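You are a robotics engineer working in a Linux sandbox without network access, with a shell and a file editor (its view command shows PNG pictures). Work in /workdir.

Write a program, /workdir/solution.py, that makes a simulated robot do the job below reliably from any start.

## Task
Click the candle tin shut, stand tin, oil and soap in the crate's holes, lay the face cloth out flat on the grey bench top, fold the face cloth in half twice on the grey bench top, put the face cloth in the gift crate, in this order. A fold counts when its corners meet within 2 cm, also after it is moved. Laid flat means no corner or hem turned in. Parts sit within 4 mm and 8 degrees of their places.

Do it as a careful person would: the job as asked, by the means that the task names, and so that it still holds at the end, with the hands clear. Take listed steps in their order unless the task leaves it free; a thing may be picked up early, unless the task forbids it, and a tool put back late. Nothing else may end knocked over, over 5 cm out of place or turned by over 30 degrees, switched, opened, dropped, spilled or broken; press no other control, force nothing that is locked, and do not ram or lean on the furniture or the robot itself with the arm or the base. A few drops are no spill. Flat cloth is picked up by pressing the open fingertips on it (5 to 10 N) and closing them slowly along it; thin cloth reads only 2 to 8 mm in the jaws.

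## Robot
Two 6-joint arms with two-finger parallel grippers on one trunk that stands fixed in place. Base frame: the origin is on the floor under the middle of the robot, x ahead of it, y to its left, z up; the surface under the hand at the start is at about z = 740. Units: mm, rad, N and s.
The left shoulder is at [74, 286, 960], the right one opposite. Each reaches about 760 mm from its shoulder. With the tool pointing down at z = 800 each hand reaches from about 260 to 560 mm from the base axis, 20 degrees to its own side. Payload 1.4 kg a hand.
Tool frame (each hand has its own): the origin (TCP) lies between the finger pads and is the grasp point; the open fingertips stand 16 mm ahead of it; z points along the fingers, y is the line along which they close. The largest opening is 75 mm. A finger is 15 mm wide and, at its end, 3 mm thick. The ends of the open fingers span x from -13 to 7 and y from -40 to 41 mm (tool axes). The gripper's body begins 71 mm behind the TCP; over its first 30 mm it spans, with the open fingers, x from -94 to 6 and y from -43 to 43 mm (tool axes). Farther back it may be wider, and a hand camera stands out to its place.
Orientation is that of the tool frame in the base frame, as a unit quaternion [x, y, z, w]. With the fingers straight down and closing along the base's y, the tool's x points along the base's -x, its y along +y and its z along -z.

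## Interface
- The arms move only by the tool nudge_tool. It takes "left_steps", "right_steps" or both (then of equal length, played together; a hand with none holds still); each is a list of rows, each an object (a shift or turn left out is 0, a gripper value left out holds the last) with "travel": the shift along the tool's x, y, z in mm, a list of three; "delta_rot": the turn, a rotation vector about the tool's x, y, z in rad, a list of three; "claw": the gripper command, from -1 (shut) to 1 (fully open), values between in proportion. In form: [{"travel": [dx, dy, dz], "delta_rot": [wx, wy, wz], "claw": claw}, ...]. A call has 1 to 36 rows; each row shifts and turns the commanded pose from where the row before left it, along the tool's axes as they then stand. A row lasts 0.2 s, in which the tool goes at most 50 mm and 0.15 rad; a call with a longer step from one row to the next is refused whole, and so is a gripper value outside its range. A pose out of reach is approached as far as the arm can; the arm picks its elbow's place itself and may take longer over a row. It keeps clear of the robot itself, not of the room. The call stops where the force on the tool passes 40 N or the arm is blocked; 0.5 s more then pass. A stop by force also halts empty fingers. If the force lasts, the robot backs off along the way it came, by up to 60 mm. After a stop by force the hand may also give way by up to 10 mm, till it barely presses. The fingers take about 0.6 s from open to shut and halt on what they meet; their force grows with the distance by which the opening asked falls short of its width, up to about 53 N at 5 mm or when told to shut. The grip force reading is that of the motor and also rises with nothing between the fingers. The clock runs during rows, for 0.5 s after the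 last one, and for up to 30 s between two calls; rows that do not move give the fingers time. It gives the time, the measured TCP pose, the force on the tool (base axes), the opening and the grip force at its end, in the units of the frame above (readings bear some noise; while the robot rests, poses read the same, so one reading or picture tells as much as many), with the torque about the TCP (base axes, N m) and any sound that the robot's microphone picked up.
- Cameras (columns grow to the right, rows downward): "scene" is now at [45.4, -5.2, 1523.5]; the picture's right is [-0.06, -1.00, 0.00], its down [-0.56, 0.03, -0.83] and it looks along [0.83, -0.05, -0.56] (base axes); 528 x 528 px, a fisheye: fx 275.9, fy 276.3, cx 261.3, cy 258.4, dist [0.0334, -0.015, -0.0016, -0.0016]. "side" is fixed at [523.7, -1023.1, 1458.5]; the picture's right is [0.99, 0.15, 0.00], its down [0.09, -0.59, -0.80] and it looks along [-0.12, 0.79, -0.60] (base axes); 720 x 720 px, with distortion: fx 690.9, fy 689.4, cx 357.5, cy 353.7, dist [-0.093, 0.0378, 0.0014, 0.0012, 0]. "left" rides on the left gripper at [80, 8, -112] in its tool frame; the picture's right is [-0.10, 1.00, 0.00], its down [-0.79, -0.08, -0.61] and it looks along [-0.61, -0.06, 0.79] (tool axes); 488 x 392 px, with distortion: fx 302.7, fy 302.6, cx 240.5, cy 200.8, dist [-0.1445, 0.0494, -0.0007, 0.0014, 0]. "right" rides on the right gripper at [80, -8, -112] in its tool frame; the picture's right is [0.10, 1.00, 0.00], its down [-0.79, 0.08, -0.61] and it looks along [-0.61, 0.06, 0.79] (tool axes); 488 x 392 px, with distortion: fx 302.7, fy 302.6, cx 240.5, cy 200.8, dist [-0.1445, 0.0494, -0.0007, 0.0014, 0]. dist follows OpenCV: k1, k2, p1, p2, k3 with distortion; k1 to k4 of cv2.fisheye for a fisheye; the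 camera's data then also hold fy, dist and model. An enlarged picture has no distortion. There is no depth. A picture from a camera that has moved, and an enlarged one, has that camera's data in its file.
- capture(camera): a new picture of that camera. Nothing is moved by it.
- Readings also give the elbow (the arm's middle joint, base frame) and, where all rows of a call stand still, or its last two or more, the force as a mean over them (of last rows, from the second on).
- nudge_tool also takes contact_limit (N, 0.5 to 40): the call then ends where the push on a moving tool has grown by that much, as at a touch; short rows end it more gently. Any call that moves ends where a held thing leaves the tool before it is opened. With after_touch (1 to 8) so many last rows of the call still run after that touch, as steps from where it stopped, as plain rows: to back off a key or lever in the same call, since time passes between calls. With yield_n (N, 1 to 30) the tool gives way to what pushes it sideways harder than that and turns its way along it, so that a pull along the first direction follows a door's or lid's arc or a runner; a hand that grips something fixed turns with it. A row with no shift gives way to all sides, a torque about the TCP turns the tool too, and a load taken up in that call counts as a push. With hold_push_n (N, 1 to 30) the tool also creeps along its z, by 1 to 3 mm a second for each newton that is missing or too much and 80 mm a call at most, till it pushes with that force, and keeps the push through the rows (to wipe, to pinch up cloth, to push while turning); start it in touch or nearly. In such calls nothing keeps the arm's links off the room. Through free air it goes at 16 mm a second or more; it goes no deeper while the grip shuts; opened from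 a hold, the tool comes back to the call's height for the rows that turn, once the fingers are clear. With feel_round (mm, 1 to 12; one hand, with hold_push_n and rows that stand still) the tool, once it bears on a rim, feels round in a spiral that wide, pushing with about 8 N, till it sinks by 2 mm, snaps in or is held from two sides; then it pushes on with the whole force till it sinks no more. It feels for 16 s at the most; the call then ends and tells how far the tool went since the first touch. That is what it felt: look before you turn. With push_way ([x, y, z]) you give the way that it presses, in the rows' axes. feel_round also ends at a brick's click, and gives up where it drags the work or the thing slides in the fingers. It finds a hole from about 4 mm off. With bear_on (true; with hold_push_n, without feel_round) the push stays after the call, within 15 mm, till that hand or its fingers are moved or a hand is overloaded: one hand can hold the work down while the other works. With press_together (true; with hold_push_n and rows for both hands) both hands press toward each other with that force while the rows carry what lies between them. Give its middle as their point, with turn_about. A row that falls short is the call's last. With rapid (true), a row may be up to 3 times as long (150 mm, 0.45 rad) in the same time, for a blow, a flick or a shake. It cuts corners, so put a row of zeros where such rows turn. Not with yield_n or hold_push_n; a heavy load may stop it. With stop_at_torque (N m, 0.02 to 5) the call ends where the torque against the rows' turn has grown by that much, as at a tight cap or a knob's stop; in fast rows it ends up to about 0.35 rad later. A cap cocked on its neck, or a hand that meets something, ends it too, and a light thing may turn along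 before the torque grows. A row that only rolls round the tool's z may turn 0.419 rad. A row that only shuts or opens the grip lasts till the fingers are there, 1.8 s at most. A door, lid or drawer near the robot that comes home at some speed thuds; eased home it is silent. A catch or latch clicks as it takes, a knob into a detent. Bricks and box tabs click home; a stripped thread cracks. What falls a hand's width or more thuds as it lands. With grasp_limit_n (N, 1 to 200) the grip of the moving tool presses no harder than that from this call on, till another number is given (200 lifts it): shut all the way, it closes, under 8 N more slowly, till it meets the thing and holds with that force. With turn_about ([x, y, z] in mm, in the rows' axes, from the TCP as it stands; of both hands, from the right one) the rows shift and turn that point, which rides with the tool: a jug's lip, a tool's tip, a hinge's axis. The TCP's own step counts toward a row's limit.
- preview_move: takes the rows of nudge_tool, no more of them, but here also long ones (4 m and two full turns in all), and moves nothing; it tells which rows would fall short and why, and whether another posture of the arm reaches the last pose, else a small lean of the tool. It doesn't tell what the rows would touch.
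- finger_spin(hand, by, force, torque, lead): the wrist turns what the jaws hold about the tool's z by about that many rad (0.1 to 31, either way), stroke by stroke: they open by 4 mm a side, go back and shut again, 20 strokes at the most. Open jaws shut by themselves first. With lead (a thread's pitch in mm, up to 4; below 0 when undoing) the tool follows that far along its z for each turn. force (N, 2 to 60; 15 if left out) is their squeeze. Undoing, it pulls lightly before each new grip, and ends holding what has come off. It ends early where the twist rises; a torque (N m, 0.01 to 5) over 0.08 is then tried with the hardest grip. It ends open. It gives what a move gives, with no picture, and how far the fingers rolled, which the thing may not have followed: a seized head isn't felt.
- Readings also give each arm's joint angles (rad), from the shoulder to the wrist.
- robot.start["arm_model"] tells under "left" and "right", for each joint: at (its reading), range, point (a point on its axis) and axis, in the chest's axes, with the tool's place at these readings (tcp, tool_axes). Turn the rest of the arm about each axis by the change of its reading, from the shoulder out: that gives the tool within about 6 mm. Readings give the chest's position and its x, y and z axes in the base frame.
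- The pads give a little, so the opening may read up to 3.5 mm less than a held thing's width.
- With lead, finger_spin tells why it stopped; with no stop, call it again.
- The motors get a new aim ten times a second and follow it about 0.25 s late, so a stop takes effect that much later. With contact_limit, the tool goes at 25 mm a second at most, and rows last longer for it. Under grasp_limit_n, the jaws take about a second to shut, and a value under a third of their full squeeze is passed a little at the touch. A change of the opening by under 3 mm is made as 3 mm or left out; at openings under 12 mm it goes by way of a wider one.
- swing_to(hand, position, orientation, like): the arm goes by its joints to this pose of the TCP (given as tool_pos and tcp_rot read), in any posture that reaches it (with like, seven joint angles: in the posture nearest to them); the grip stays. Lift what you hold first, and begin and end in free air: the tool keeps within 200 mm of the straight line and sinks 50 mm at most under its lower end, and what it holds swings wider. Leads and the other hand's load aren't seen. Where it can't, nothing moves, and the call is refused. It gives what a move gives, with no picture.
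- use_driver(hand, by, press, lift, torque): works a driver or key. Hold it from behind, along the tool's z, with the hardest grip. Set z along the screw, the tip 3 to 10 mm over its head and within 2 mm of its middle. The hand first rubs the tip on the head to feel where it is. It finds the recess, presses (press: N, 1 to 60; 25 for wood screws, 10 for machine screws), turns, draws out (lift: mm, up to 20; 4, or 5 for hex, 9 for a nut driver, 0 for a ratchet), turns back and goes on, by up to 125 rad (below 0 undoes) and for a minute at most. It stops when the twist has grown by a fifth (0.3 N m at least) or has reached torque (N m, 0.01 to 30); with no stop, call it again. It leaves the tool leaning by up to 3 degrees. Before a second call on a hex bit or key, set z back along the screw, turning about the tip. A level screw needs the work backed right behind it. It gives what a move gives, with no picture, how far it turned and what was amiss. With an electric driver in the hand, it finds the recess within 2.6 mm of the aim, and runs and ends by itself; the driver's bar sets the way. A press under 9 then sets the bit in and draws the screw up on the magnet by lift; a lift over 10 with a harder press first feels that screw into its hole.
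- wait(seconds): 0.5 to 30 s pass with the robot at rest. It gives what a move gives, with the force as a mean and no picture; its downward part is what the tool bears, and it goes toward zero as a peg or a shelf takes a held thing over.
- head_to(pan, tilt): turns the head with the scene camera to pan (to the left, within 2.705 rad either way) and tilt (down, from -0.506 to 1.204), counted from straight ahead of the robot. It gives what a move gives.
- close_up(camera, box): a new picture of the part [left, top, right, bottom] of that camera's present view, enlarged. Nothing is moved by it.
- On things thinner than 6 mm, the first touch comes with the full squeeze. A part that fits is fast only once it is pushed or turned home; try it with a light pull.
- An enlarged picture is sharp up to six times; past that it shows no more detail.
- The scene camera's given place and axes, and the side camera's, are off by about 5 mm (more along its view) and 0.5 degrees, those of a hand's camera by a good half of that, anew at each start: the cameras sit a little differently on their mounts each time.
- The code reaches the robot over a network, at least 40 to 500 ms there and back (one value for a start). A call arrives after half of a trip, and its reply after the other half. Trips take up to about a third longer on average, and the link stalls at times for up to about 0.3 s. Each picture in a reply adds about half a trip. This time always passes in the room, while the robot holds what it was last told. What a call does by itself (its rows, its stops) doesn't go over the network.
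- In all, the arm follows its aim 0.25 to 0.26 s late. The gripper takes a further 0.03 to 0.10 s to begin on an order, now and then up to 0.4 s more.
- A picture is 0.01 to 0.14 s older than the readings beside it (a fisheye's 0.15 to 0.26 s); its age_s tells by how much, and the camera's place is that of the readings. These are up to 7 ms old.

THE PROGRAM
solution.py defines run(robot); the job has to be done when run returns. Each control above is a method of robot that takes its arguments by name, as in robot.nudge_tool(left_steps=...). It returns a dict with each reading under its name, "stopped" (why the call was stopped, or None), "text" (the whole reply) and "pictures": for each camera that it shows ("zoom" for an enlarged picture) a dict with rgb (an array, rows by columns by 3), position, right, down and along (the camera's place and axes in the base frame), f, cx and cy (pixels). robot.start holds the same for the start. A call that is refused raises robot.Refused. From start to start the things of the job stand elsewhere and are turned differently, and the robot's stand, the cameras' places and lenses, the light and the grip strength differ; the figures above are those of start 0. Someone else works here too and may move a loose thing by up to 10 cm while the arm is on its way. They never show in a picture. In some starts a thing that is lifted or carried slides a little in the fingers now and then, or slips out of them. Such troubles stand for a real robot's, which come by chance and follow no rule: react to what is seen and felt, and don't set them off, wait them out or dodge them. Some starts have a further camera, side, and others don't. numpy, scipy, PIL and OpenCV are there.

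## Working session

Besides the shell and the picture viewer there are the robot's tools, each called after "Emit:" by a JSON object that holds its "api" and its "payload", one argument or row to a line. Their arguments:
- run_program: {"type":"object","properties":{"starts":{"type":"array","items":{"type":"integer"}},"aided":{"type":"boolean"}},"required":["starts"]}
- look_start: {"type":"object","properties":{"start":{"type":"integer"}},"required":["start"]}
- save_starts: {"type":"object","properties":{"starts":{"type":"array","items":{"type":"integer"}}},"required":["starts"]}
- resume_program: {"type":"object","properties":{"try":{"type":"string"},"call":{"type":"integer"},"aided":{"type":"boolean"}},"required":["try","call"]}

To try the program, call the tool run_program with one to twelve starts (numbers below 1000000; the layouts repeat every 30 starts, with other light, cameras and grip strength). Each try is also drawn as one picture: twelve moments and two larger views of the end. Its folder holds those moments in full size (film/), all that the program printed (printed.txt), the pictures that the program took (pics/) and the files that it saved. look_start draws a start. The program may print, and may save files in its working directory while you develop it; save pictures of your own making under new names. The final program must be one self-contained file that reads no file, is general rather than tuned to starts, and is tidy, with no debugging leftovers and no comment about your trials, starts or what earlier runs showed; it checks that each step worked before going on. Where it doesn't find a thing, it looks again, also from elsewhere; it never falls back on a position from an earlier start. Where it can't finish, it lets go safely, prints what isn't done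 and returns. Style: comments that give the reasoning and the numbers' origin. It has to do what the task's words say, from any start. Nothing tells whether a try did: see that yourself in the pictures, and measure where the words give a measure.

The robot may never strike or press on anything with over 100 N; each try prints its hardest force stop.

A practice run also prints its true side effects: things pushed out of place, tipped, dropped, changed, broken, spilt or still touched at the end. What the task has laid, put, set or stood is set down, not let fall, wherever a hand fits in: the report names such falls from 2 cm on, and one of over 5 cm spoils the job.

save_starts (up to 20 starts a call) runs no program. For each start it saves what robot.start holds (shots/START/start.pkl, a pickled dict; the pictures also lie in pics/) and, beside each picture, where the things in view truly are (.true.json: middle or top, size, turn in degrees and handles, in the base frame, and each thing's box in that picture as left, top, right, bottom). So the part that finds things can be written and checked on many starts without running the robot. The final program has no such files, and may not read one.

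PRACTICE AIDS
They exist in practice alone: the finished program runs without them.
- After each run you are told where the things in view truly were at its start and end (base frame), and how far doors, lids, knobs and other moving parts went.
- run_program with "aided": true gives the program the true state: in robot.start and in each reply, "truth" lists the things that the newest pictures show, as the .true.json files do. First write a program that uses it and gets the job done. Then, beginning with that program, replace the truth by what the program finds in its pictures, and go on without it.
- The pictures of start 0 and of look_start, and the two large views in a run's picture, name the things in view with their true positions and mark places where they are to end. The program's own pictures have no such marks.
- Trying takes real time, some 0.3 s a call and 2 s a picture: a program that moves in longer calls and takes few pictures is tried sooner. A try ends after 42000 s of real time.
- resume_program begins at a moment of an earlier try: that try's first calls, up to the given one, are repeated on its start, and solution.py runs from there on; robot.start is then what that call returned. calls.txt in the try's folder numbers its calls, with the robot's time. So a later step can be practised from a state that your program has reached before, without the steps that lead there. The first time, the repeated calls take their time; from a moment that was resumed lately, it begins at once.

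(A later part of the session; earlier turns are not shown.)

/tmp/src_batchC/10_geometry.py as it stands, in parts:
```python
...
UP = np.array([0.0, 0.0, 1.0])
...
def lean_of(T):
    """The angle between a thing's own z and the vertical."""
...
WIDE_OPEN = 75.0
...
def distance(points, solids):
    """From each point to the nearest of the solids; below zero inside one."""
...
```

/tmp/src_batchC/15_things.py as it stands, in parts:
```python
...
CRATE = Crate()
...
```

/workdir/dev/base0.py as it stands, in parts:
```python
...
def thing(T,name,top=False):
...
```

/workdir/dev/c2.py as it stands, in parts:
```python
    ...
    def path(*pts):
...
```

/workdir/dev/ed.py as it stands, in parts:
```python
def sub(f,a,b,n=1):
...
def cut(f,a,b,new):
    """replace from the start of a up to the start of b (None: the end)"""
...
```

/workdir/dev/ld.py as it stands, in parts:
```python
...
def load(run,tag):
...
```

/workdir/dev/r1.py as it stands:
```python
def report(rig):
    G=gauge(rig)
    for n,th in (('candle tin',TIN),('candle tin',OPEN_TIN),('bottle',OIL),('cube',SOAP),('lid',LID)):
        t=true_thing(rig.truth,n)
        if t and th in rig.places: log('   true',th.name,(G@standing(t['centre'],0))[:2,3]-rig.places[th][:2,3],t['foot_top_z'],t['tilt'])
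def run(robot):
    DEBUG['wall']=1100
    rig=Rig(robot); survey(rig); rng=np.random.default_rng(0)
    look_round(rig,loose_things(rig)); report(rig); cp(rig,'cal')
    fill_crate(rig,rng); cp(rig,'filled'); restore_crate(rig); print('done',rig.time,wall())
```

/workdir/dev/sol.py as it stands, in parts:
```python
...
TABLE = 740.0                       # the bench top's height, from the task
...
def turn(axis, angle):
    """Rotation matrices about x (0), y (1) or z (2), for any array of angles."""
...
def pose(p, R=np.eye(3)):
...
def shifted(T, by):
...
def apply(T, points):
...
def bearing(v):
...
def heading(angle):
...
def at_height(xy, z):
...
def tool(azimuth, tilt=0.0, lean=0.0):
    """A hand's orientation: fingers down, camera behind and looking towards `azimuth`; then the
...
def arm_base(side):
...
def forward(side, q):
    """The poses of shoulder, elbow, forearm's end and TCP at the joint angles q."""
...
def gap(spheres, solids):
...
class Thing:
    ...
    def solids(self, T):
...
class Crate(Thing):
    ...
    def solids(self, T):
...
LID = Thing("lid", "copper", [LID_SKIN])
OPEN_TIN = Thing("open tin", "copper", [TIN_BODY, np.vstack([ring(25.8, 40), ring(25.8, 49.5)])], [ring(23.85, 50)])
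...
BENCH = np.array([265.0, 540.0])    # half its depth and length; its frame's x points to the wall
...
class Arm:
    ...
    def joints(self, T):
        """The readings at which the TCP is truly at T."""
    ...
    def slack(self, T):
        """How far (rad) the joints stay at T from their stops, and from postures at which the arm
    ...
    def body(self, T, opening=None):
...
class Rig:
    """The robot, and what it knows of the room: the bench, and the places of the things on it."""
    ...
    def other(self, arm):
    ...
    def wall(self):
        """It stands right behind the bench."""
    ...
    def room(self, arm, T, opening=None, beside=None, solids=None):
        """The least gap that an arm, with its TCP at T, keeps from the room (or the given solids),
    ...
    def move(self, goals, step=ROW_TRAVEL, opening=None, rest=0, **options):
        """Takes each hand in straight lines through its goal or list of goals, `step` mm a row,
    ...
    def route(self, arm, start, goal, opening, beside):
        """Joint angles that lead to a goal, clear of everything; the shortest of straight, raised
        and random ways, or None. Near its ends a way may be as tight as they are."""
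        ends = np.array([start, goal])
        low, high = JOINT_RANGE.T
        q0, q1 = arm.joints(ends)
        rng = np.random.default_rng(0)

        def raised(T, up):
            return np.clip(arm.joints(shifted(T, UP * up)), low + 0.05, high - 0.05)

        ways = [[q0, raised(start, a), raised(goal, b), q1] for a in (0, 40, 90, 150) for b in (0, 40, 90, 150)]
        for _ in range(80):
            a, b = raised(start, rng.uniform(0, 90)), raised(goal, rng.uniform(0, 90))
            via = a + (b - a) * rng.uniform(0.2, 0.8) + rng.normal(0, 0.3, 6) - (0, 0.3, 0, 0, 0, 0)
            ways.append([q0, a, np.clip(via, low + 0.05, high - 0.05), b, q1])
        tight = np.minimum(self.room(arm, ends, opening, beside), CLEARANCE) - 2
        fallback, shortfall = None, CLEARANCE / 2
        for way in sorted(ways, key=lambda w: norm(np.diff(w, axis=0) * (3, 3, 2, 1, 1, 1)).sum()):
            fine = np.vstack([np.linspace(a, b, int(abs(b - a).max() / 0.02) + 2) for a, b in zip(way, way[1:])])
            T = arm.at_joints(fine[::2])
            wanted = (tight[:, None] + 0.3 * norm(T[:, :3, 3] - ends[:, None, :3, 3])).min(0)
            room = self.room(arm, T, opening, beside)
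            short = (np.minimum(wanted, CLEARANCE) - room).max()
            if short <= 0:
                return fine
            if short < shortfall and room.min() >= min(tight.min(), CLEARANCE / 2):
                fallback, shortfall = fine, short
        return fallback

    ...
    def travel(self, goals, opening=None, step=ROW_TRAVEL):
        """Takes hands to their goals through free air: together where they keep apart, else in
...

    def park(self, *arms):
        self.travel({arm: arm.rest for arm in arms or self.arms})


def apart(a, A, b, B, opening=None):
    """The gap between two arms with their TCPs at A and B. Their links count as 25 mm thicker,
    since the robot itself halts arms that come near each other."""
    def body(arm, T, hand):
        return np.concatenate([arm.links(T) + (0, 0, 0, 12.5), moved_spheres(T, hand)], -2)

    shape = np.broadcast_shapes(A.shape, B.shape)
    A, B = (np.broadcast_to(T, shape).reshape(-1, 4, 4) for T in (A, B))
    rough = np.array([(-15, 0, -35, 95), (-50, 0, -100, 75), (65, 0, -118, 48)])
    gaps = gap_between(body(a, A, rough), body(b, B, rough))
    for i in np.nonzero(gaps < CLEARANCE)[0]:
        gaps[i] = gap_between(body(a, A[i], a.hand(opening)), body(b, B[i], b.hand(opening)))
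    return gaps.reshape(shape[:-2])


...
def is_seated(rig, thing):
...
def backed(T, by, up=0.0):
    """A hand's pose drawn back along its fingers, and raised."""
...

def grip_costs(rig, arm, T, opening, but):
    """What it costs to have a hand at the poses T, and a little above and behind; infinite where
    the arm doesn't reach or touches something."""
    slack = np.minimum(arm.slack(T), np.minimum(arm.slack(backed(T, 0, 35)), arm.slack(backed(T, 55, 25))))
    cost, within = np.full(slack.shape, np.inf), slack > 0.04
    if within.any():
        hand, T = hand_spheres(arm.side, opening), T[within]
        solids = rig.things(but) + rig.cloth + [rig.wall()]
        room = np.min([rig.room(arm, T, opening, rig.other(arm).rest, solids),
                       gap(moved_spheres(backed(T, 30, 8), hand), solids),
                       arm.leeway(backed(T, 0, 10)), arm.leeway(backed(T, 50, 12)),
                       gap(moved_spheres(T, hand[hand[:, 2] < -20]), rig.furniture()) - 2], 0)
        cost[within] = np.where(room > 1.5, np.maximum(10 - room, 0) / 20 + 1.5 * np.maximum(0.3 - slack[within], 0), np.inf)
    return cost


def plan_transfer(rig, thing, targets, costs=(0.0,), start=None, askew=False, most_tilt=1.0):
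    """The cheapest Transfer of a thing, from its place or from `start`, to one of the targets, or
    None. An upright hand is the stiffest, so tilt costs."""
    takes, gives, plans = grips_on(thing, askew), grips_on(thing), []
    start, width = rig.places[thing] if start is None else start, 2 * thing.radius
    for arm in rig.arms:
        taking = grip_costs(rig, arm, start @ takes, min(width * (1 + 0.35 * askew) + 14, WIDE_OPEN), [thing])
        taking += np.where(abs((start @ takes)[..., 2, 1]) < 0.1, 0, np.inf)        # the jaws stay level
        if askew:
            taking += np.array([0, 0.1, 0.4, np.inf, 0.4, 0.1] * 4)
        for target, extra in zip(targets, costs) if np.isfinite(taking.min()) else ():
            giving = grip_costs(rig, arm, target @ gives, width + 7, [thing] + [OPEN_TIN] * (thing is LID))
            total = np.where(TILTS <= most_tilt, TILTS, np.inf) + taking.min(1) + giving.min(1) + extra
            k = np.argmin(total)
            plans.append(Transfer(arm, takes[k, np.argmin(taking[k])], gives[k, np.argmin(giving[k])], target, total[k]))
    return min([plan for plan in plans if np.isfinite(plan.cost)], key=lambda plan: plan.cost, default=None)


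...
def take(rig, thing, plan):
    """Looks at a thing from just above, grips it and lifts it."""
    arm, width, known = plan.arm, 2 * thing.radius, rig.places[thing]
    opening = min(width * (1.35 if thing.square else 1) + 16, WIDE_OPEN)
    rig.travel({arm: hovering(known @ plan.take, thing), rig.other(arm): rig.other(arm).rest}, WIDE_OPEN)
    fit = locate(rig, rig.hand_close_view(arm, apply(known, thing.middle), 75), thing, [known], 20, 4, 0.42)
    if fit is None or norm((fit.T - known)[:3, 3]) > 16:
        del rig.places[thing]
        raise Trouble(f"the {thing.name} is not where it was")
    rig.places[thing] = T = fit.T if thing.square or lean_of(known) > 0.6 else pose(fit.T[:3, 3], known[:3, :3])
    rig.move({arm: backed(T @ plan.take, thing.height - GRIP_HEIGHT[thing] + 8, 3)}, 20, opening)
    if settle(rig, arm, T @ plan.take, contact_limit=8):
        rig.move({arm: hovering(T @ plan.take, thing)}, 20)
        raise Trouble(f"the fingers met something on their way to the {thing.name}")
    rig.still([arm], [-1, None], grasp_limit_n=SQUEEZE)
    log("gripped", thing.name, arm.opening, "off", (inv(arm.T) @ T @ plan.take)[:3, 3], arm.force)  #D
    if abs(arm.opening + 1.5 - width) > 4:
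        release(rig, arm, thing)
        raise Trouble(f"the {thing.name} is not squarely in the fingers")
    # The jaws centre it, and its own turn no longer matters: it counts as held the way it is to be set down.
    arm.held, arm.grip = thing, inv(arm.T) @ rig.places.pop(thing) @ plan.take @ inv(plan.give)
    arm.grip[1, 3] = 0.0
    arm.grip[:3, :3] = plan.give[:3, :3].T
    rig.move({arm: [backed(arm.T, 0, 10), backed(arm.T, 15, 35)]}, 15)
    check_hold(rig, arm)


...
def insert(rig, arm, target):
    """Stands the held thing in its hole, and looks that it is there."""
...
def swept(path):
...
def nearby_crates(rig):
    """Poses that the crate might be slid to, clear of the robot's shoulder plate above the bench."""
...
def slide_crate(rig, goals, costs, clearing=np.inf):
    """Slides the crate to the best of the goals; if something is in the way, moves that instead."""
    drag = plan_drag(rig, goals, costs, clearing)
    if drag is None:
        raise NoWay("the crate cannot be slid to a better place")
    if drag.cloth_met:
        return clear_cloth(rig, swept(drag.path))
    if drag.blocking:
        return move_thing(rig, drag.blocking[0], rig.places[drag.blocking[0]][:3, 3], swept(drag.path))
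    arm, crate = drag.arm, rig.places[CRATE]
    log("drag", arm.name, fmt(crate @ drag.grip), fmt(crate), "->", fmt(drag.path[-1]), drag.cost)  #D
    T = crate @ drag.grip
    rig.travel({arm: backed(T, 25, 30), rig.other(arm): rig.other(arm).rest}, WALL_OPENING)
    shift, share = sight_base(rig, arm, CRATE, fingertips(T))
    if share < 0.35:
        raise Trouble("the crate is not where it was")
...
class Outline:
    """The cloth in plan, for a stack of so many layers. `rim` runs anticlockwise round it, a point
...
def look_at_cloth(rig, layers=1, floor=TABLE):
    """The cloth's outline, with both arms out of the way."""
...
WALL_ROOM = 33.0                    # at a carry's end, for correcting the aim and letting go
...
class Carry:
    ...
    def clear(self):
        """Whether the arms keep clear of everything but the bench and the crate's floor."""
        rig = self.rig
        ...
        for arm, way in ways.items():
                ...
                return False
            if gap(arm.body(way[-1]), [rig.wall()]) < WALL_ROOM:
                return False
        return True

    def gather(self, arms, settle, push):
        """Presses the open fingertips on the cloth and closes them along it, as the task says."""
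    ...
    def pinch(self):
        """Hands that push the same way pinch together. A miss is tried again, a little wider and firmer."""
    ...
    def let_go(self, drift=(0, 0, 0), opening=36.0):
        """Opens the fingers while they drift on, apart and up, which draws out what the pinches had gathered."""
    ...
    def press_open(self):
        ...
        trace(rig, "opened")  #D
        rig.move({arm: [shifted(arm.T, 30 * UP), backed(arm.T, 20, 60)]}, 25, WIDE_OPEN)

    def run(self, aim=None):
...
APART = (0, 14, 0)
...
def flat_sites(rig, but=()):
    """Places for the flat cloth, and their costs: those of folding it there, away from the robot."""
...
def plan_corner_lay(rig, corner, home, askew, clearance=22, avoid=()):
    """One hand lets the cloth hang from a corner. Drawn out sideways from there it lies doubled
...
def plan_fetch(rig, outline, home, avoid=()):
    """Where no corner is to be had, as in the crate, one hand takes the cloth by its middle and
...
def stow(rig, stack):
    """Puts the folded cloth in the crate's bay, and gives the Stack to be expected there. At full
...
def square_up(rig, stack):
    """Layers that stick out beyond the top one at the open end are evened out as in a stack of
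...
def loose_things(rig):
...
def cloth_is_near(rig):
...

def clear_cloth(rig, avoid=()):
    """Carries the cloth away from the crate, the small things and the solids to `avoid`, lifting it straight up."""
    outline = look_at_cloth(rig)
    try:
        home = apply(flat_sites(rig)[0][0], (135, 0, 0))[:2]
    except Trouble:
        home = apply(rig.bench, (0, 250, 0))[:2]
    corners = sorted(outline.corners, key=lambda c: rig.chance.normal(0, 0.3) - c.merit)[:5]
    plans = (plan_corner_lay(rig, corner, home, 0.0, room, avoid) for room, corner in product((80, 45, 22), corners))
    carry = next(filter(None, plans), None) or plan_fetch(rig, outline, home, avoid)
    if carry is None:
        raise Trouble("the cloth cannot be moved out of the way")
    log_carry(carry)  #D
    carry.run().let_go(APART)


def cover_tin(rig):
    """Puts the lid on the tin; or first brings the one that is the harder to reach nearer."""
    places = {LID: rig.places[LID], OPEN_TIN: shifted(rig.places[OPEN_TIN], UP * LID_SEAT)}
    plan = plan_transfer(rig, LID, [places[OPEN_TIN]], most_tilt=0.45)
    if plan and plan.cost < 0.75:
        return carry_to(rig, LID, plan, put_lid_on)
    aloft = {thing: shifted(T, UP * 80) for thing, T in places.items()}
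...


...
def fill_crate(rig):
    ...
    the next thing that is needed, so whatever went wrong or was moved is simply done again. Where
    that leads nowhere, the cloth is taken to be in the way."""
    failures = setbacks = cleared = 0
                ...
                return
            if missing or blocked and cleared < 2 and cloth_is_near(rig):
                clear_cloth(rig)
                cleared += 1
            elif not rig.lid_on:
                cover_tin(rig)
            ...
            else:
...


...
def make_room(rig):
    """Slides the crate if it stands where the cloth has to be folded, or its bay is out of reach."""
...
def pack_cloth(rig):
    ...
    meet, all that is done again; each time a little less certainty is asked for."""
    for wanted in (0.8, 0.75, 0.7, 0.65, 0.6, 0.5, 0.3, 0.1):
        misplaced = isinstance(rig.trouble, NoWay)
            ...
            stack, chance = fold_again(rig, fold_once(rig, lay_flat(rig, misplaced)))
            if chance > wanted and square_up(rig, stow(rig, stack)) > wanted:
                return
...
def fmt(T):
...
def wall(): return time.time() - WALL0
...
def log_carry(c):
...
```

View /workdir/dev/m1.png

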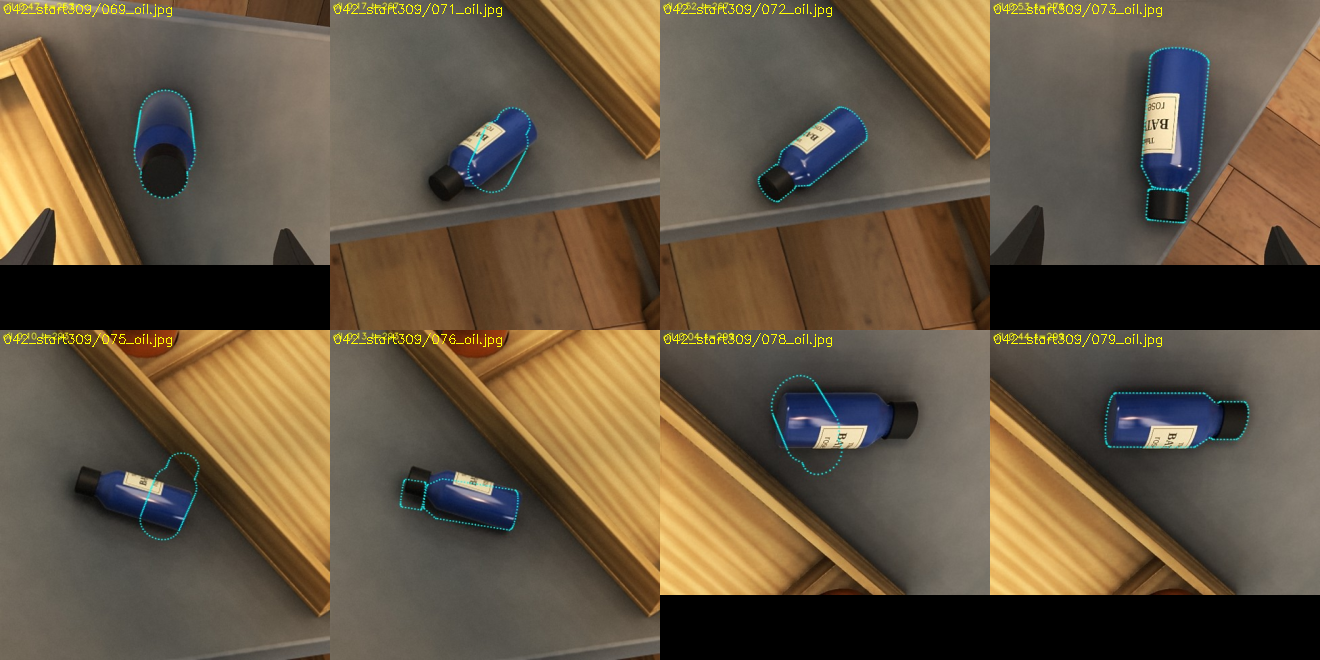

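```bash
cd /workdir; cat dev/ed.py; cat > /tmp/e1.py <<'E'
import sys; sys.path.insert(0,'/workdir/dev')
from ed import *
cut('30_robot','        def raised(T, up):','        tight = np.minimum(self.room(arm, ends','''        def near(T, up, inward=0.0, aside=0.0):
            way = turn(2, bearing(T[:3, 3] - arm_base(arm.side))) @ (-inward, aside, up)
            return np.clip(arm.joints(shifted(T, way)), low + 0.05, high - 0.05)

        offsets = [(0, 0), (40, 0), (90, 0), (150, 0), (30, 80), (90, 150)]
        ways = [[q0, near(start, *a), near(goal, *b), q1] for a, b in product(offsets, offsets)]
        for k in range(240):
            a, b = (near(T, rng.uniform(0, 110), *rng.normal((50, 0), 70) * (k > 80)) for T in ends)
            via = a + (b - a) * rng.uniform(0.2, 0.8) + rng.normal(0, 0.3, 6) + (0, -0.3, 0.2 * (k > 80), 0, 0, 0)
            ways.append([q0, a, np.clip(via, low + 0.05, high - 0.05), b, q1])
''')
E
cp dev/sol.py /tmp/sol_old.py; python3 /tmp/e1.py; python3 dev/build.py --lib; grep -n "def route" -A34 src/30_robot.py | head -24
cat > /tmp/r3.py <<'E'
import sys; sys.path.insert(0,'/workdir/dev'); sys.path.insert(0,'/tmp')
from ld import *
import time, sol_old
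np.set_printoptions(precision=2,suppress=True)
for run in ('042_start318','042_start319','042_start327','042_start300'):
    rig=load(run,'filled2'); rng=np.random.default_rng(1)
    for a in rig.arms: a.read=forward(a.side,a.joints(a.rest))[-1]
    res=[]
    for arm in rig.arms:
        n=3000; way=rng.uniform(-1.4,1.4,n)
        T=pose(at_height(arm_base(arm.side)[:2]+rng.uniform(150,620,(n,1))*heading(way),TABLE+rng.uniform(60,130,n)),tool(way+rng.uniform(-2,2,n),rng.uniform(0,.7,n)*(rng.random(n)<.6)))
        T=T[(arm.slack(T)>.1)&(abs(apply(inv(rig.bench),T[:,:3,3])[:,:2])<BENCH).all(1)]; r=rig.room(arm,T,36); T=T[(r>7)&(r<20)][:40]
        for g in T:
            t=time.time(); o=sol_old.Rig.route(rig,arm,arm.T,g,36,rig.other(arm).rest) is not None; t1=time.time()
            q=rig.route(arm,arm.T,g,36,rig.other(arm).rest); res.append((o,q is not None,t1-t,time.time()-t1))
            if q is None: print('  fail',arm.name,fmt(g),arm.joints(g),rig.room(arm,g,36).round(1),gap(arm.body(g,36),[rig.wall()]).round(1))
    print(run,len(res),np.mean(res,0))
E
python3 /tmp/r3.py
```

```text
def sub(f,a,b,n=1):
    f='/workdir/'+(f if '/' in f else 'src/'+f+'.py'); s=open(f).read(); assert s.count(a)>=1,(f,a); open(f,'w').write(s.replace(a,b) if n==0 else s.replace(a,b,n))
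def cut(f,a,b,new):
    """replace from the start of a up to the start of b (None: the end)"""
    f='/workdir/'+(f if '/' in f else 'src/'+f+'.py'); s=open(f).read(); i=s.index(a); j=len(s) if b is None else s.index(b,i+1); open(f,'w').write(s[:i]+new+s[j:])
/workdir/dev/sol.py 2995 lines
239:    def route(self, arm, start, goal, opening, beside):
240-        """Joint angles that lead to a goal, clear of everything; the shortest of straight, raised
241-        and random ways, or None. Near its ends a way may be as tight as they are."""
242-        ends = np.array([start, goal])
243-        low, high = JOINT_RANGE.T
244-        q0, q1 = arm.joints(ends)
245-        rng = np.random.default_rng(0)
246-
247-        def near(T, up, inward=0.0, aside=0.0):
248-            way = turn(2, bearing(T[:3, 3] - arm_base(arm.side))) @ (-inward, aside, up)
249-            return np.clip(arm.joints(shifted(T, way)), low + 0.05, high - 0.05)
250-
251-        offsets = [(0, 0), (40, 0), (90, 0), (150, 0), (30, 80), (90, 150)]
252-        ways = [[q0, near(start, *a), near(goal, *b), q1] for a, b in product(offsets, offsets)]
253-        for k in range(240):
254-            a, b = (near(T, rng.uniform(0, 110), *rng.normal((50, 0), 70) * (k > 80)) for T in ends)
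255-            via = a + (b - a) * rng.uniform(0.2, 0.8) + rng.normal(0, 0.3, 6) + (0, -0.3, 0.2 * (k > 80), 0, 0, 0)
256-            ways.append([q0, a, np.clip(via, low + 0.05, high - 0.05), b, q1])
257-        tight = np.minimum(self.room(arm, ends, opening, beside), CLEARANCE) - 2
258-        fallback, shortfall = None, CLEARANCE / 2
259-        for way in sorted(ways, key=lambda w: norm(np.diff(w, axis=0) * (3, 3, 2, 1, 1, 1)).sum()):
260-            fine = np.vstack([np.linspace(a, b, int(abs(b - a).max() / 0.02) + 2) for a, b in zip(way, way[1:])])
261-            T = arm.at_joints(fine[::2])
262-            wanted = (tight[:, None] + 0.3 * norm(T[:, :3, 3] - ends[:, None, :3, 3])).min(0)
042_start318 68 [0.99 1.   0.1  0.09]
042_start319 40 [1.   1.   0.09 0.07]
042_start327 80 [1.   1.   0.06 0.07]
042_start300 45 [1.   1.   0.03 0.07]
```

```bash
cd /workdir; cat > /tmp/e2.py <<'E'
import sys; sys.path.insert(0,'/workdir/dev')
from ed import *
sub('30_robot','''the shortest of straight, raised
        and random ways, or None.''','''the shortest of straight, raised,
        drawn-in and random ways, or None.''')
sub('30_robot','''    def park(self, *arms):
        self.travel({arm: arm.rest for arm in arms or self.arms})
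''','''    def park(self):
        """Near full stretch the force reading can stop an arm in free air, so this is tried again."""
        for _ in range(2):
            with suppress(Trouble):
                return self.travel({arm: arm.rest for arm in self.arms})
        self.travel({arm: arm.rest for arm in self.arms})
''')
sub('60_cloth_moves','''            if gap(arm.body(way[-1]), [rig.wall()]) < WALL_ROOM:
                return False
        return True
''','''            if gap(arm.body(way[-1]), [rig.wall()]) < WALL_ROOM:
                return False
        return all(rig.route(arm, arm.rest, way[0], self.holds[arm].pinch.opening, rig.other(arm).rest) is not None
                   for arm, way in ways.items())
''')
sub('60_cloth_moves','''Whether the arms keep clear of everything but the bench and the crate's floor.''','''Whether the arms get there, and keep clear of everything but the bench and the crate's floor.''')
sub('60_cloth_moves','''        rig.move({arm: [shifted(arm.T, 30 * UP), backed(arm.T, 20, 60)]}, 25, WIDE_OPEN)
''','''        self.let_go(opening=WIDE_OPEN)
''')
# the cloth out of the way
cut('80_job','def clear_cloth','def cover_tin','''def clear_cloth(rig, avoid=()):
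    """Carries the cloth away from the crate, the small things and the solids to `avoid`, lifting it
    straight up. Tells whether there was a place for it."""
    outline = look_at_cloth(rig)
    home = apply(flat_sites(rig, but=rig.places)[0][0], (135, 0, 0))[:2]
    corners = sorted(outline.corners, key=lambda c: rig.chance.normal(0, 0.3) - c.merit)[:5]
    plans = (plan_corner_lay(rig, corner, home, 0.0, room, avoid) for room, corner in product((80, 45, 22), corners))
    carry = next(filter(None, plans), None) or plan_fetch(rig, outline, home, avoid)
    if carry:
        log_carry(carry)  #D
        carry.run().let_go(APART)
    return bool(carry)


def clear_crate(rig, things):
    """Slides the crate away from things that are too close to it for the fingers."""
    goals = nearby_crates(rig)
    spots = apply(inv(goals), [apply(rig.places[thing], thing.middle) for thing in things])[..., :2]
    slide_crate(rig, goals, np.maximum(130 - (abs(spots) - (CRATE.X, CRATE.Y)).max(-1), 0).sum(-1) / 15, 2.0)


''')
sub('52_crate','''    if drag.cloth_met:
        return clear_cloth(rig, swept(drag.path))
''','''    if drag.cloth_met and clear_cloth(rig, swept(drag.path)):      # else the crate pushes it aside
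        return
''')
sub('80_job','''            if missing or blocked and cleared < 2 and cloth_is_near(rig):
                clear_cloth(rig)
                cleared += 1
''','''            close = [thing for thing in loose_things(rig) if thing in rig.places and not is_seated(rig, thing)
                     and distance(apply(rig.places[thing], thing.middle), swept([rig.places[CRATE]])) < 90]
            if missing or blocked and cleared < 2 and cloth_is_near(rig):
                clear_cloth(rig)
                cleared += 1
            elif close and isinstance(rig.trouble, NoWay) and failures % 2 == 0:
                clear_crate(rig, close)
''')
sub('80_job','''    that leads nowhere, the cloth is taken to be in the way."""''','''    that leads nowhere, the cloth or the crate is taken to be in the way."""''')
sub('50_placing','''    opening = min(width * (1.35 if thing.square else 1) + 16, WIDE_OPEN)
    rig.travel''','''    lying = lean_of(known) > 0.6        # then it may roll, and the pads have to reach down past its middle
    opening = min(width * (1.35 if thing.square else 1) + 16 + 16 * lying, WIDE_OPEN)
    rig.travel''')
sub('50_placing','''    rig.places[thing] = T = fit.T if thing.square or lean_of(known) > 0.6 else pose(fit.T[:3, 3], known[:3, :3])
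''','''    rig.places[thing] = fit.T if thing.square or lying else pose(fit.T[:3, 3], known[:3, :3])
    T = shifted(rig.places[thing], -8 * lying * UP)
''')
E
python3 /tmp/e2.py; grep -n "park(" src/*.py | grep -v "park()"; head -30 src/10_geometry.py; sed -n 1,30p src/15_things.py
```

```text
src/30_robot.py:323:    def park(self):
src/40_survey.py:153:        rig.park(arm)
from collections import namedtuple
from contextlib import contextmanager
from functools import cached_property, lru_cache
from itertools import permutations, product

import cv2
import numpy as np
from numpy.linalg import inv
from scipy.ndimage import gaussian_filter1d
from scipy.optimize import least_squares
from scipy.spatial.transform import Rotation

# Units are mm, rad and N. Poses are 4 x 4 matrices in the base frame.
TABLE = 740.0                       # the bench top's height, from the task
UP = np.array([0.0, 0.0, 1.0])


class Trouble(Exception):
    """A step that did not work; the caller may look again and retry."""


class NoWay(Trouble):
    """A step for which no move could be planned."""


# ---------------------------------------------------------------- geometry

def turn(axis, angle):
    """Rotation matrices about x (0), y (1) or z (2), for any array of angles."""
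    angle = np.asarray(angle, float)


# ------------------------------------------------------------------ things

def ring(radius, z, at=(0, 0), n=48):
    return at_height(at + radius * heading(np.arange(n) * 2 * np.pi / n), z)


def rectangle(half_x, half_y, z, at=(0, 0)):
    return at_height(at + np.array([(-1, -1), (1, -1), (1, 1), (-1, 1)]) * (half_x, half_y), z)


def rounded_cube(size, r):
    grid = np.stack(np.meshgrid(*[(0, 0.4, 1)] * 3), -1).reshape(-1, 3)[1:]
    corner = size / 2 - r + r * unit(grid)
    return np.vstack([corner * (a, b, c) for a in (-1, 1) for b in (-1, 1) for c in (-1, 1)]) + UP * size / 2


def along_loop(corners, spacing):
    """Evenly spaced points on a closed polygon, and its direction at each."""
    sides = np.roll(corners, -1, 0) - corners
    ends = np.cumsum(norm(sides))
    n = max(int(ends[-1] / spacing), 8)
    at = (np.arange(n) + 0.5) * ends[-1] / n
    i = np.searchsorted(ends, at)
    return corners[i] + sides[i] - unit(sides[i]) * (ends[i] - at)[:, None], unit(sides[i])


class Thing:
    """A rigid thing; its frame is at the middle of its foot. `hulls` are its convex pieces, which
```

```bash
cd /workdir; cat > /tmp/e3.py <<'E'
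import sys; sys.path.insert(0,'/workdir/dev')
from ed import *
sub('10_geometry','import contextmanager','import contextmanager, suppress')
cut('30_robot','    def park(self):','def apart(','''    def park(self, *arms):
        """Near full stretch the force reading can stop an arm in free air, so this is tried again."""
        goals = {arm: arm.rest for arm in arms or self.arms}
        for _ in range(2):
            with suppress(Trouble):
                return self.travel(goals)
        self.travel(goals)


''')
sub('50_placing','''    lying = lean_of(known) > 0.6        # then it may roll, and the pads have to reach down past its middle
    opening = min(width * (1.35 if thing.square else 1) + 16 + 16 * lying, WIDE_OPEN)
''','')
sub('50_placing','''    rig.places[thing] = fit.T if thing.square or lying else pose(fit.T[:3, 3], known[:3, :3])
    T = shifted(rig.places[thing], -8 * lying * UP)
''','''    rig.places[thing] = fit.T if thing.square or lean_of(known) > 0.6 else pose(fit.T[:3, 3], known[:3, :3])
    T, opening = aim_at(thing, rig.places[thing], thing.square)
''')
sub('50_placing','''def grip_costs(''','''def aim_at(thing, T, askew):
    """The pose to aim for in taking a thing at T, and the opening. One that lies on its side may
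    roll, and the pads have to reach down past its middle."""
    lying = lean_of(T) > 0.6
    return shifted(T, -8 * lying * UP), min(2 * thing.radius * (1 + 0.35 * askew) + 15 + 12 * lying, WIDE_OPEN)


def grip_costs(''')
sub('50_placing','''    start, width = rig.places[thing] if start is None else start, 2 * thing.radius
''','''    start, opening = aim_at(thing, rig.places[thing] if start is None else start, askew)
''')
sub('50_placing','start @ takes, min(width * (1 + 0.35 * askew) + 14, WIDE_OPEN), [thing])','start @ takes, opening, [thing])')
sub('50_placing','''            giving = grip_costs(rig, arm, target @ gives, width + 7, [thing] + [OPEN_TIN] * (thing is LID))''','''            giving = grip_costs(rig, arm, target @ gives, 2 * thing.radius + 7, [thing] + [OPEN_TIN] * (thing is LID))''')
sub('80_job','(0.8, 0.75, 0.7, 0.65, 0.6, 0.5, 0.3, 0.1)','(0.65, 0.6, 0.55, 0.5, 0.45, 0.4, 0.3, 0.2, 0.1)')
sub('80_job','square_up(rig, stow(rig, stack)) > wanted:','square_up(rig, stow(rig, stack)) > wanted - 0.2:')
E
python3 /tmp/e3.py; python3 dev/build.py --lib; python3 /tmp/r1.py; cat dev/mock.py | head -60; cat dev/f5.py
```

```text
/workdir/dev/sol.py 3017 lines
1.6960511471432063 [458.06 340.3 ] [266.84 107.71] True
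left [457.94 319.69 831.  ] [50.58 -0.    0.  ] [-0.12  0.73  1.43  0.99  1.57  0.76] room 7.740196374523634 True 0.16379547119140625 rest room 50.74421397656508 wall 7.740196374523634 [-1.37 -0.22  1.94  1.33  1.57  0.02]
 with other there True 20.242500235986327
right [286.74 111.25 831.22] [50.57  2.25  0.42] [1.07 1.09 0.75 1.25 1.61 0.09] room 29.812809183517736 True 0.05297374725341797 rest room 50.52544446790732 wall 268.130786155215 [-1.38 -0.22  1.93  1.32  1.61 -0.08]
 with other there True 20.242500235986327
1.3664984403055964 [655.58 120.67] [458.06 340.3 ] False
-0.2975448869633462 [439.77 -65.01] [655.58 120.67] False
-1.9406620140472182 [266.84 107.71] [439.77 -65.01] False
__name__='x'
exec(open('/workdir/dev/layouts.py').read())
def mock_rig(s,items=False):
    S=pickle.load(open(f'/workdir/shots/{s}/start.pkl','rb'))
    class R: start=S
    rig=Rig(R); DEBUG['rig']=None; l=layout(s); rig.bench=l['bench']
    rig.places={k:v for k,v in l.items() if isinstance(k,Thing) and (items or k is CRATE)}
    if not items:
        for th in (TIN,OIL,SOAP): rig.places[th]=l[CRATE]@pose([*HOLES[th.name],5])
    for a in rig.arms: a.read=a.rest
    return rig,l
import sys; sys.path.insert(0,'/workdir/dev')
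exec(open('/workdir/dev/f4.py').read())
from util import mont
import re
exec(open('/workdir/dev/z2.py').read().split("from util import mont")[1].split("if 'z2'")[0])
look_round=lambda *a:0; log=lambda *a:0; ims=[]
def heap(rig,l):
    c=l['cloth']; C=np.array(c['own_corners'])[:,:2]; P=np.vstack([C,ring(85,0,c['centre'][:2])[:,:2]])
    o=Outline.__new__(Outline); o.rim=along_loop(cv2.convexHull(P.astype(np.float32))[:,0].astype(float)[::1],2.)[0]; o.centre=o.rim.mean(0); return o.solids()
class Got(BaseException): pass
def watch(rig,carry,*a): raise Got(carry)
def clear_cloth(rig,avoid=()): out.append('CLEAR'); rig.cloth=[]
for s in eval(sys.argv[1]):
    rig,l=mock_rig(s,True); t=time.time(); out=[]; ex=[(apply(l[CRATE],CRATE.lines[0]),(200,200,120))]
    try:
        if len(rig.places)<5: rig,l=mock_rig(s,False)
        else: rigid(rig); out=[o for o in out if 'SLIDE' in o or 'CLEAR' in o]+['max tilt %d'%max(int(re.search(r' [lr](\d+)/',o)[1]) for o in out if 'SLIDE' not in o and 'CLEAR' not in o)]
        rig.cloth=heap(rig,l); c=room_costs(rig,rig.places[CRATE][None])[0]; out.append('room %.1f'%c)
        make_room(rig); sites,costs=flat_sites(rig); m=apply(sites[0],(135,0,0))[:2]; yaw=wrap(yaw_of(sites[0])+.3,QUARTER)-.3; ex.append((apply(sites[0],HEMS),(0,0,255)))
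        out.append('flat %s %.0f %.1f'%(ints(m),np.degrees(yaw),costs[0])); F=standing(m,yaw); cs=apply(F,at_height([(-148,148),(-148,-148),(148,-148),(148,148)],0))[:,:2]
        a,b,c,d=cs; ahead=F[:2,0]; room = min((apply(inv(rig.bench), at_height([a + d, b + c], 0) / 2)[:, 0].min() + BENCH[0] - 30) / (ahead @ rig.bench[:2, 0]), (c + d)[0] / 2 - 75 - 450)
        carry,drag=next(((cy,dr) for dr in list(np.arange(min(room,130),25,-25))+[0] for cy in [plan_first_fold(rig,cs,dr,-7.5)] if cy),(None,0))
        tl=lambda cy:' '.join('%s%.0f/%.0f'%(a.name[0],*np.degrees(tool_angles(h.R))[:2]) for a,h in cy.holds.items())+' %.2f'%cy.cost
        if not carry: raise Trouble('no fold 1')
        out.append('f1 drag %.0f %s'%(drag,tl(carry))); cs=np.array([c,c,d-9*F[:2,1],d])-(drag+11)*ahead
        P=apply(F,at_height([(-148,148),(-148,-148),(148,-148),(148,148)],0))[:,:2]; K=[Corner(P[k],unit(P[k-3]-P[k]),unit(P[k-1]-P[k]),QUARTER,2,0) for k in range(4)]; o=type('o',(),dict(area=CLOTH**2))
        0 and out.append('hem '+' '.join('%.1f'%c.cost if c else '-' for k in range(4) for c in [plan_hem_lay(rig,o,K[k],K[k-3],sites,costs)])+' turn '+' '.join('%.1f'%c.cost if c else '-' for k in range(4) for c in [plan_turn_over(rig,K[k],K[k-3],sites,costs)]))
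        carry,stack=plan_second_fold(rig,cs); out.append('f2 '+tl(carry)); rig.cloth=[solid(standing(stack.corners.mean(0)-75*stack.axes.sum(0),bearing(stack.axes[0])),(-78,78),(-78,78),(0,35))]
        try: stow(rig,stack)
        except Got as g: carry=g.args[0]
        out.append('st '+tl(carry))
        mv=carry.site@inv(carry.start); ax=stack.axes@mv[:2,:2].T; top=apply(mv,at_height(stack.corners[3],0))[:2]; cr=rig.places[CRATE]; tw=abs(ax[0]@cr[:2,:2])@BAY_SIZE/2-ax[0]@(top-apply(cr,BAY)[:2])
        def tr(goals,*a,**k): raise Got(goals)
        rig.travel=tr
        try: stroke(rig,top-30*ax[0]-44*ax[1],(tw+2)*ax[0],32)
        except Got as g: out.append('sq %.0f %s'%(tw,' '.join('%s%.0f'%(a.name[0],np.degrees(tool_angles(T[:3,:3]))[1]) for a,T in list(g.args[0].items())[:1])))
        except Trouble: out.append('sq NONE')
        if rig.crate_home is not None:
            rig.cloth=[solid(standing(top+tw*ax[0]-78*ax.sum(0),bearing(ax[0])),(-85,85),(-85,85),(0,16))]; c0=rig.places[CRATE]; pl=dict(rig.places); n=len(out)
            try: restore_crate(rig)
            except Trouble: out.append('NO RESTORE')
            out[n:]=['back '+','.join(o[6:] for o in out[n:])]; rig.places=pl
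        o=type('o',(),dict(centre=apply(rig.places[CRATE],BAY)[:2])); f=plan_fetch(rig,o,m); out.append('fetch '+(tl(f) if f else 'NONE'))
        if carry: ex.append((apply(carry.site,rectangle(75,75,0,(26,-8))),(0,160,0))); ex.append((apply(carry.start,rectangle(75,75,0,(20,-8))),(0,160,0)))
    except Trouble as e: out.append('TROUBLE %s'%e)
    print(s,' | '.join(out),'%.0f s'%(time.time()-t),flush=True); ims.append(draw(rig,ex,str(s)))
mont(ims,'/workdir/dev/m1.png',5,310)
```

```bash
cd /workdir; cat > /tmp/r4.py <<'E'
import sys; sys.path.insert(0,'/workdir/dev')
from ld import *
import y1,glob,time
np.set_printoptions(precision=2,suppress=True)
class Got(BaseException): pass
def lc(c): raise Got(c)
sol.log_carry=lc; sol.log=lambda *a:print('  ',*a)
for run,tag in (('042_start319','filled2'),('042_start327','cal1')):
    rig=load(run,tag)
    d,v=y1.load(sorted(glob.glob(f'/workdir/runs/{run}/dbg/*cloth.pkl'))[0]); o=Outline(v); rig.cloth=o.solids()
    for a in rig.arms: a.read=forward(a.side,a.joints(a.rest))[-1]
    sol.look_at_cloth=lambda rig:o; sol.look_round=lambda *a:[]
    t=time.time()
    try: make_room(rig)
    except Got as g: c=g.args[0]; print(run,[a.name for a in c.holds],fmt(c.start),fmt(c.site),c.cost,len(c.frames),time.time()-t)
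E
python3 /tmp/r4.py 2>&1 | tail -12 | cut -c1-200; grep -v -e " T " -e "crate \[" runs/042_start327/log.txt | awk '$1>100 && $1<200' | cut -c1-200 | head -30
```

```text
    rig.travel({arm: backed(T, 25, 30), rig.other(arm): rig.other(arm).rest}, WALL_OPENING)
    ~~~~~~~~~~^^^^^^^^^^^^^^^^^^^^^^^^^^^^^^^^^^^^^^^^^^^^^^^^^^^^^^^^^^^^^^^^^^^^^^^^^^^^^
  File "/workdir/dev/sol.py", line 990, in travel
    if self.play(tracks, [claw_for(opening)] if opening is not None and set(tracks) <= set(goals) else None):
       ~~~~~~~~~^^^^^^^^^^^^^^^^^^^^^^^^^^^^^^^^^^^^^^^^^^^^^^^^^^^^^^^^^^^^^^^^^^^^^^^^^^^^^^^^^^^^^^^^^^^^
  File "/workdir/dev/sol.py", line 872, in play
    reply = self.note(self.robot.nudge_tool(
                      ^^^^^^^^^^^^^^^^^^^^^
AttributeError: type object 'R' has no attribute 'nudge_tool'

   room 13.707808487911795 2.161195810170067
042_start327 ['left'] [533.    18.36 740.  ] [103.48   0.  ] [387.94 -46.68 740.  ] [75.27  0.  ] 1.024800407296699 63 4.79716682434082
 101.7 pushed 1.00 [-0.8  0.3  2.3] [ 2.5 -0.1  4.9] snap
 109.5 CLOTH area 0.28 sides [ 80. 255.  86. 200.] true 0.29 [ 99. 158. 234.  12.] 811.00
 109.5 trouble the cloth cannot be moved out of the way
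 109.5 CLOTH area 0.28 sides [ 80. 256.  78. 206.] true 0.29 [ 99. 158. 234.  12.] 811.00
 109.5 trouble the cloth cannot be moved out of the way
 109.5 CLOTH area 0.28 sides [ 82. 255.  85. 199.] true 0.29 [ 99. 158. 234.  12.] 811.00
 109.5 carry [('left', [180.0, 0.0])] [532.5  18.4 740. ] [103.1   0. ] -> [308.3  -7.9 740. ] [59.5  0. ] 1.17 rows 62
 164.0 pinch 0 36.00 left [533.6  21.2 758.7] [-76.9  24.1   0.3] off [ 2.7 -3.5  1.8] w 4.10 [-3.6  1.7  7.2]
 188.0 transfer tin left [440.8 -58.3 795.1] [ 0.6 17.2  0. ] -> [263.8 296.8 795.1] [59.7 17.2  0. ] 1.68
```

```bash
cd /workdir; python3 /tmp/r4.py 2>&1 | grep -v "^    \|File\|Trace\|^$" | head -4 | cut -c1-200; sed -i 's/^try: home = .*/home = apply(flat_sites(rig,but=rig.places)[0][0], (135, 0, 0))[:2]/; /^except Trouble: home/d' /tmp/r2.py; python3 /tmp/r2.py 042_start319
```

```text
   room inf 3.184254271854945
   drag left [482.74 419.52 781.  ] [31.59  0.    0.  ] [555.55 301.11 740.  ] [-58.41   0.  ] -> [364.92 564.6  740.  ] [-54.35   0.  ] 5.904836753097093
AttributeError: type object 'R' has no attribute 'nudge_tool'
   room inf 3.184254271854945
inf 3.184254271854945 76 1.0733835697174072
2.0 ('left', '[364.92 564.6  740.  ] [-54.35   0.  ]', np.True_, np.float64(5.904836753097093)) 1.1288683414459229
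inf None 1.1797425746917725
0 ('left', '[364.92 564.6  740.  ] [-54.35   0.  ]', np.True_, np.float64(3.9048367530970927)) 1.2032930850982666
4
```

View /workdir/dev/m1.png

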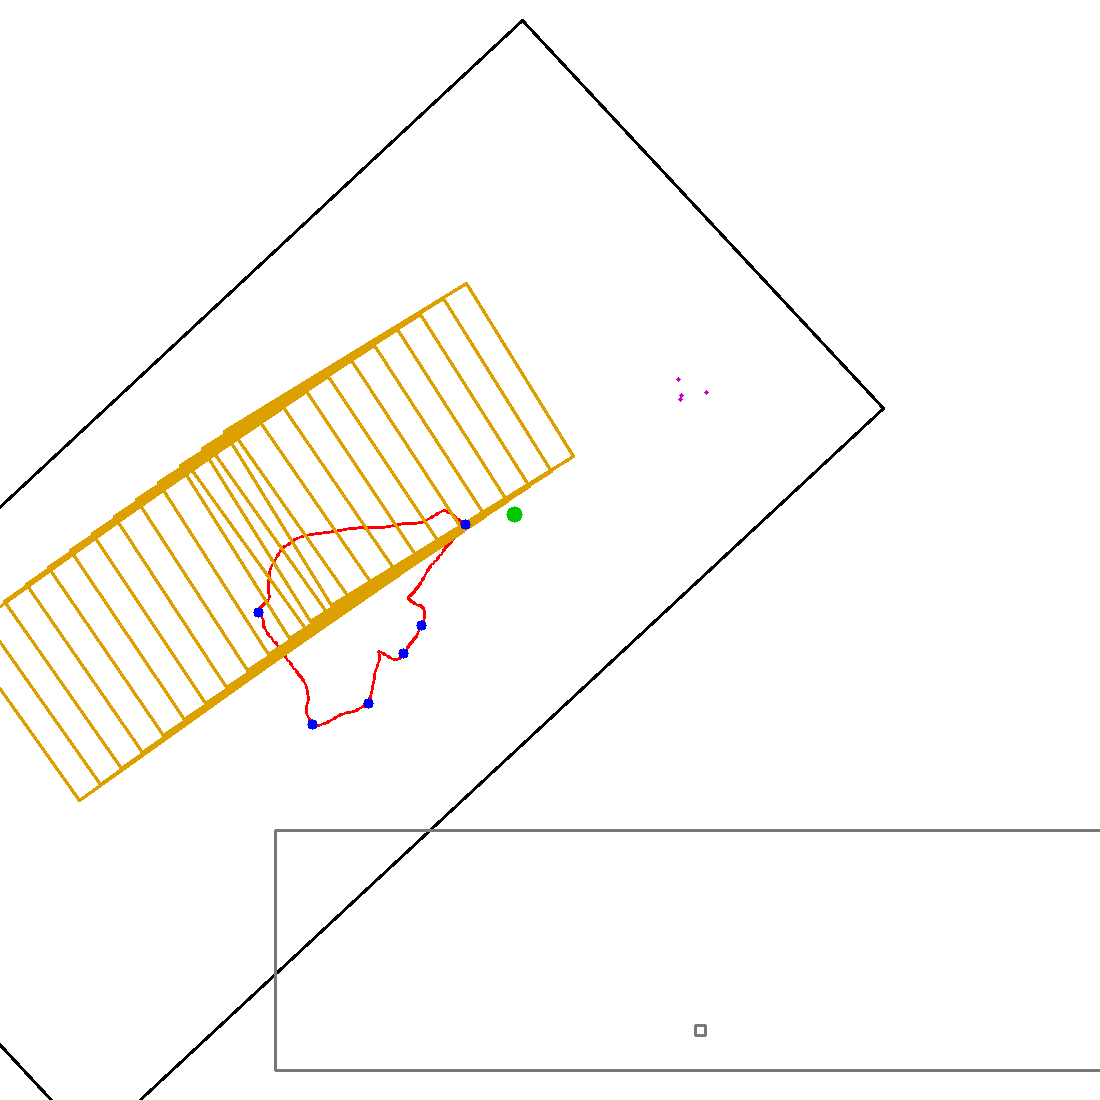

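```bash
cd /workdir; for d in runs/042_start*; do echo -n "${d: -3}: "; grep " trouble " $d/log.txt | cut -c1-70 | awk '{k=$0; sub(/^ *[0-9.]* trouble /,"",k); if(k!=p) printf "%s %s; ", $1, substr(k,1,34); p=k}' | cut -c1-600; echo; done; grep -h " pinch " runs/042_start*/log.txt | python3 -c "
import sys,re,collections
R=collections.defaultdict(lambda:[0,0])
for l in sys.stdin:
    n=[float(x) for x in re.findall(r'-?\d+\.?\d*',l)]
    att,op=n[1],n[2]; tilt=abs(n[7]); w=n[12]
    k=(int(att),op,0 if tilt<10 else 10 if tilt<25 else 25); R[k][0]+=1; R[k][1]+=w<1.2
for k in sorted(R): print(k,R[k])
"
```

```text
300: 366.7 the corners of the first fold do n; 644.8 the folded cloth's corners do not ; 

301: 594.0 the folded cloth's corners do not ; 827.1 an arm was stopped on its way; 991.7 the folded cloth's corners do not ; 

304: 462.6 the folded cloth's corners do not ; 965.0 the corners of the first fold do n; 

307: 396.3 the corners of the first fold do n; 828.4 the cloth slipped out; 1120.9 the corners of the first fold do n; 

309: 93.0 no hand can move the open tin; 262.7 the oil slipped out of the fingers; 286.4 the oil is not squarely in the fin; 299.4 no hand can move the oil; 

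311: 472.9 the corners of the first fold do n; 815.3 the cloth could not be pinched; 860.4 the cloth slipped out; 898.1 the cloth could not be pinched; 932.5 the cloth slipped out; 978.3 the cloth could not be pinched; 1006.9 the cloth slipped out; 1056.6 the cloth could not be pinched; 

317: 936.5 the folded cloth's corners do not ; 1019.5 the cloth slipped out; 1230.4 the folded cloth's corners do not ; 

318: 403.5 no clear way for the arms; 403.5 the cloth would not lie flat; 403.5 no clear way for the arms; 403.5 the cloth would not lie flat; 403.5 no clear way for the arms; 403.5 the cloth would not lie flat; 403.5 no clear way for the arms; 403.5 the cloth would not lie flat; 403.5 no clear way for the arms; 403.5 the cloth would not lie flat; 403.5 no clear way for the arms; 403.5 the cloth would not lie flat; 403.5 no clear way for the arms; 403.5 the cloth would not lie flat; 403.5 no clear way for the arms; 403.5 the cloth would not lie flat; 1231.2 the crate cannot be slid to a bett; 1231.

319: 357.7 the cloth cannot be moved out of t; 357.7 there is no room on the bench for ; 357.7 the cloth cannot be moved out of t; 357.7 there is no room on the bench for ; 357.7 the cloth cannot be moved out of t; 357.7 there is no room on the bench for ; 357.7 the cloth cannot be moved out of t; 357.7 there is no room on the bench for ; 357.7 the cloth cannot be moved out of t; 357.7 there is no room on the bench for ; 357.7 the cloth cannot be moved out of t; 357.7 there is no room on the bench for ; 357.7 the cloth cannot be moved out of t; 357.7 there is no room on the bench for ; 357.7 the cl

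321: 
326: 399.8 the cloth slipped out; 515.6 the corners of the first fold do n; 

327: 109.5 the cloth cannot be moved out of t; 534.1 the corners of the first fold do n; 651.4 the folded cloth's corners do not ; 989.6 no hand can stroke the cloth there; 

(0, 33.0, 0) [67, 10]
(0, 33.0, 10) [10, 2]
(0, 33.0, 25) [9, 0]
(0, 36.0, 0) [103, 12]
(0, 36.0, 10) [14, 0]
(0, 36.0, 25) [5, 1]
(0, 38.0, 0) [1, 0]
(0, 38.0, 10) [1, 0]
(0, 38.0, 25) [2, 0]
(0, 48.0, 0) [1, 0]
(0, 48.0, 10) [12, 0]
(0, 48.0, 25) [4, 0]
(0, 65.0, 0) [1, 0]
(0, 75.0, 0) [1, 0]
(0, 75.0, 10) [11, 0]
(0, 75.0, 25) [1, 0]
(1, 38.0, 0) [10, 1]
(1, 38.0, 10) [2, 1]
(1, 41.0, 0) [12, 7]
(1, 41.0, 25) [1, 1]
(2, 43.0, 0) [1, 0]
(2, 43.0, 10) [1, 0]
(2, 46.0, 0) [7, 5]
(2, 46.0, 25) [1, 0]
```

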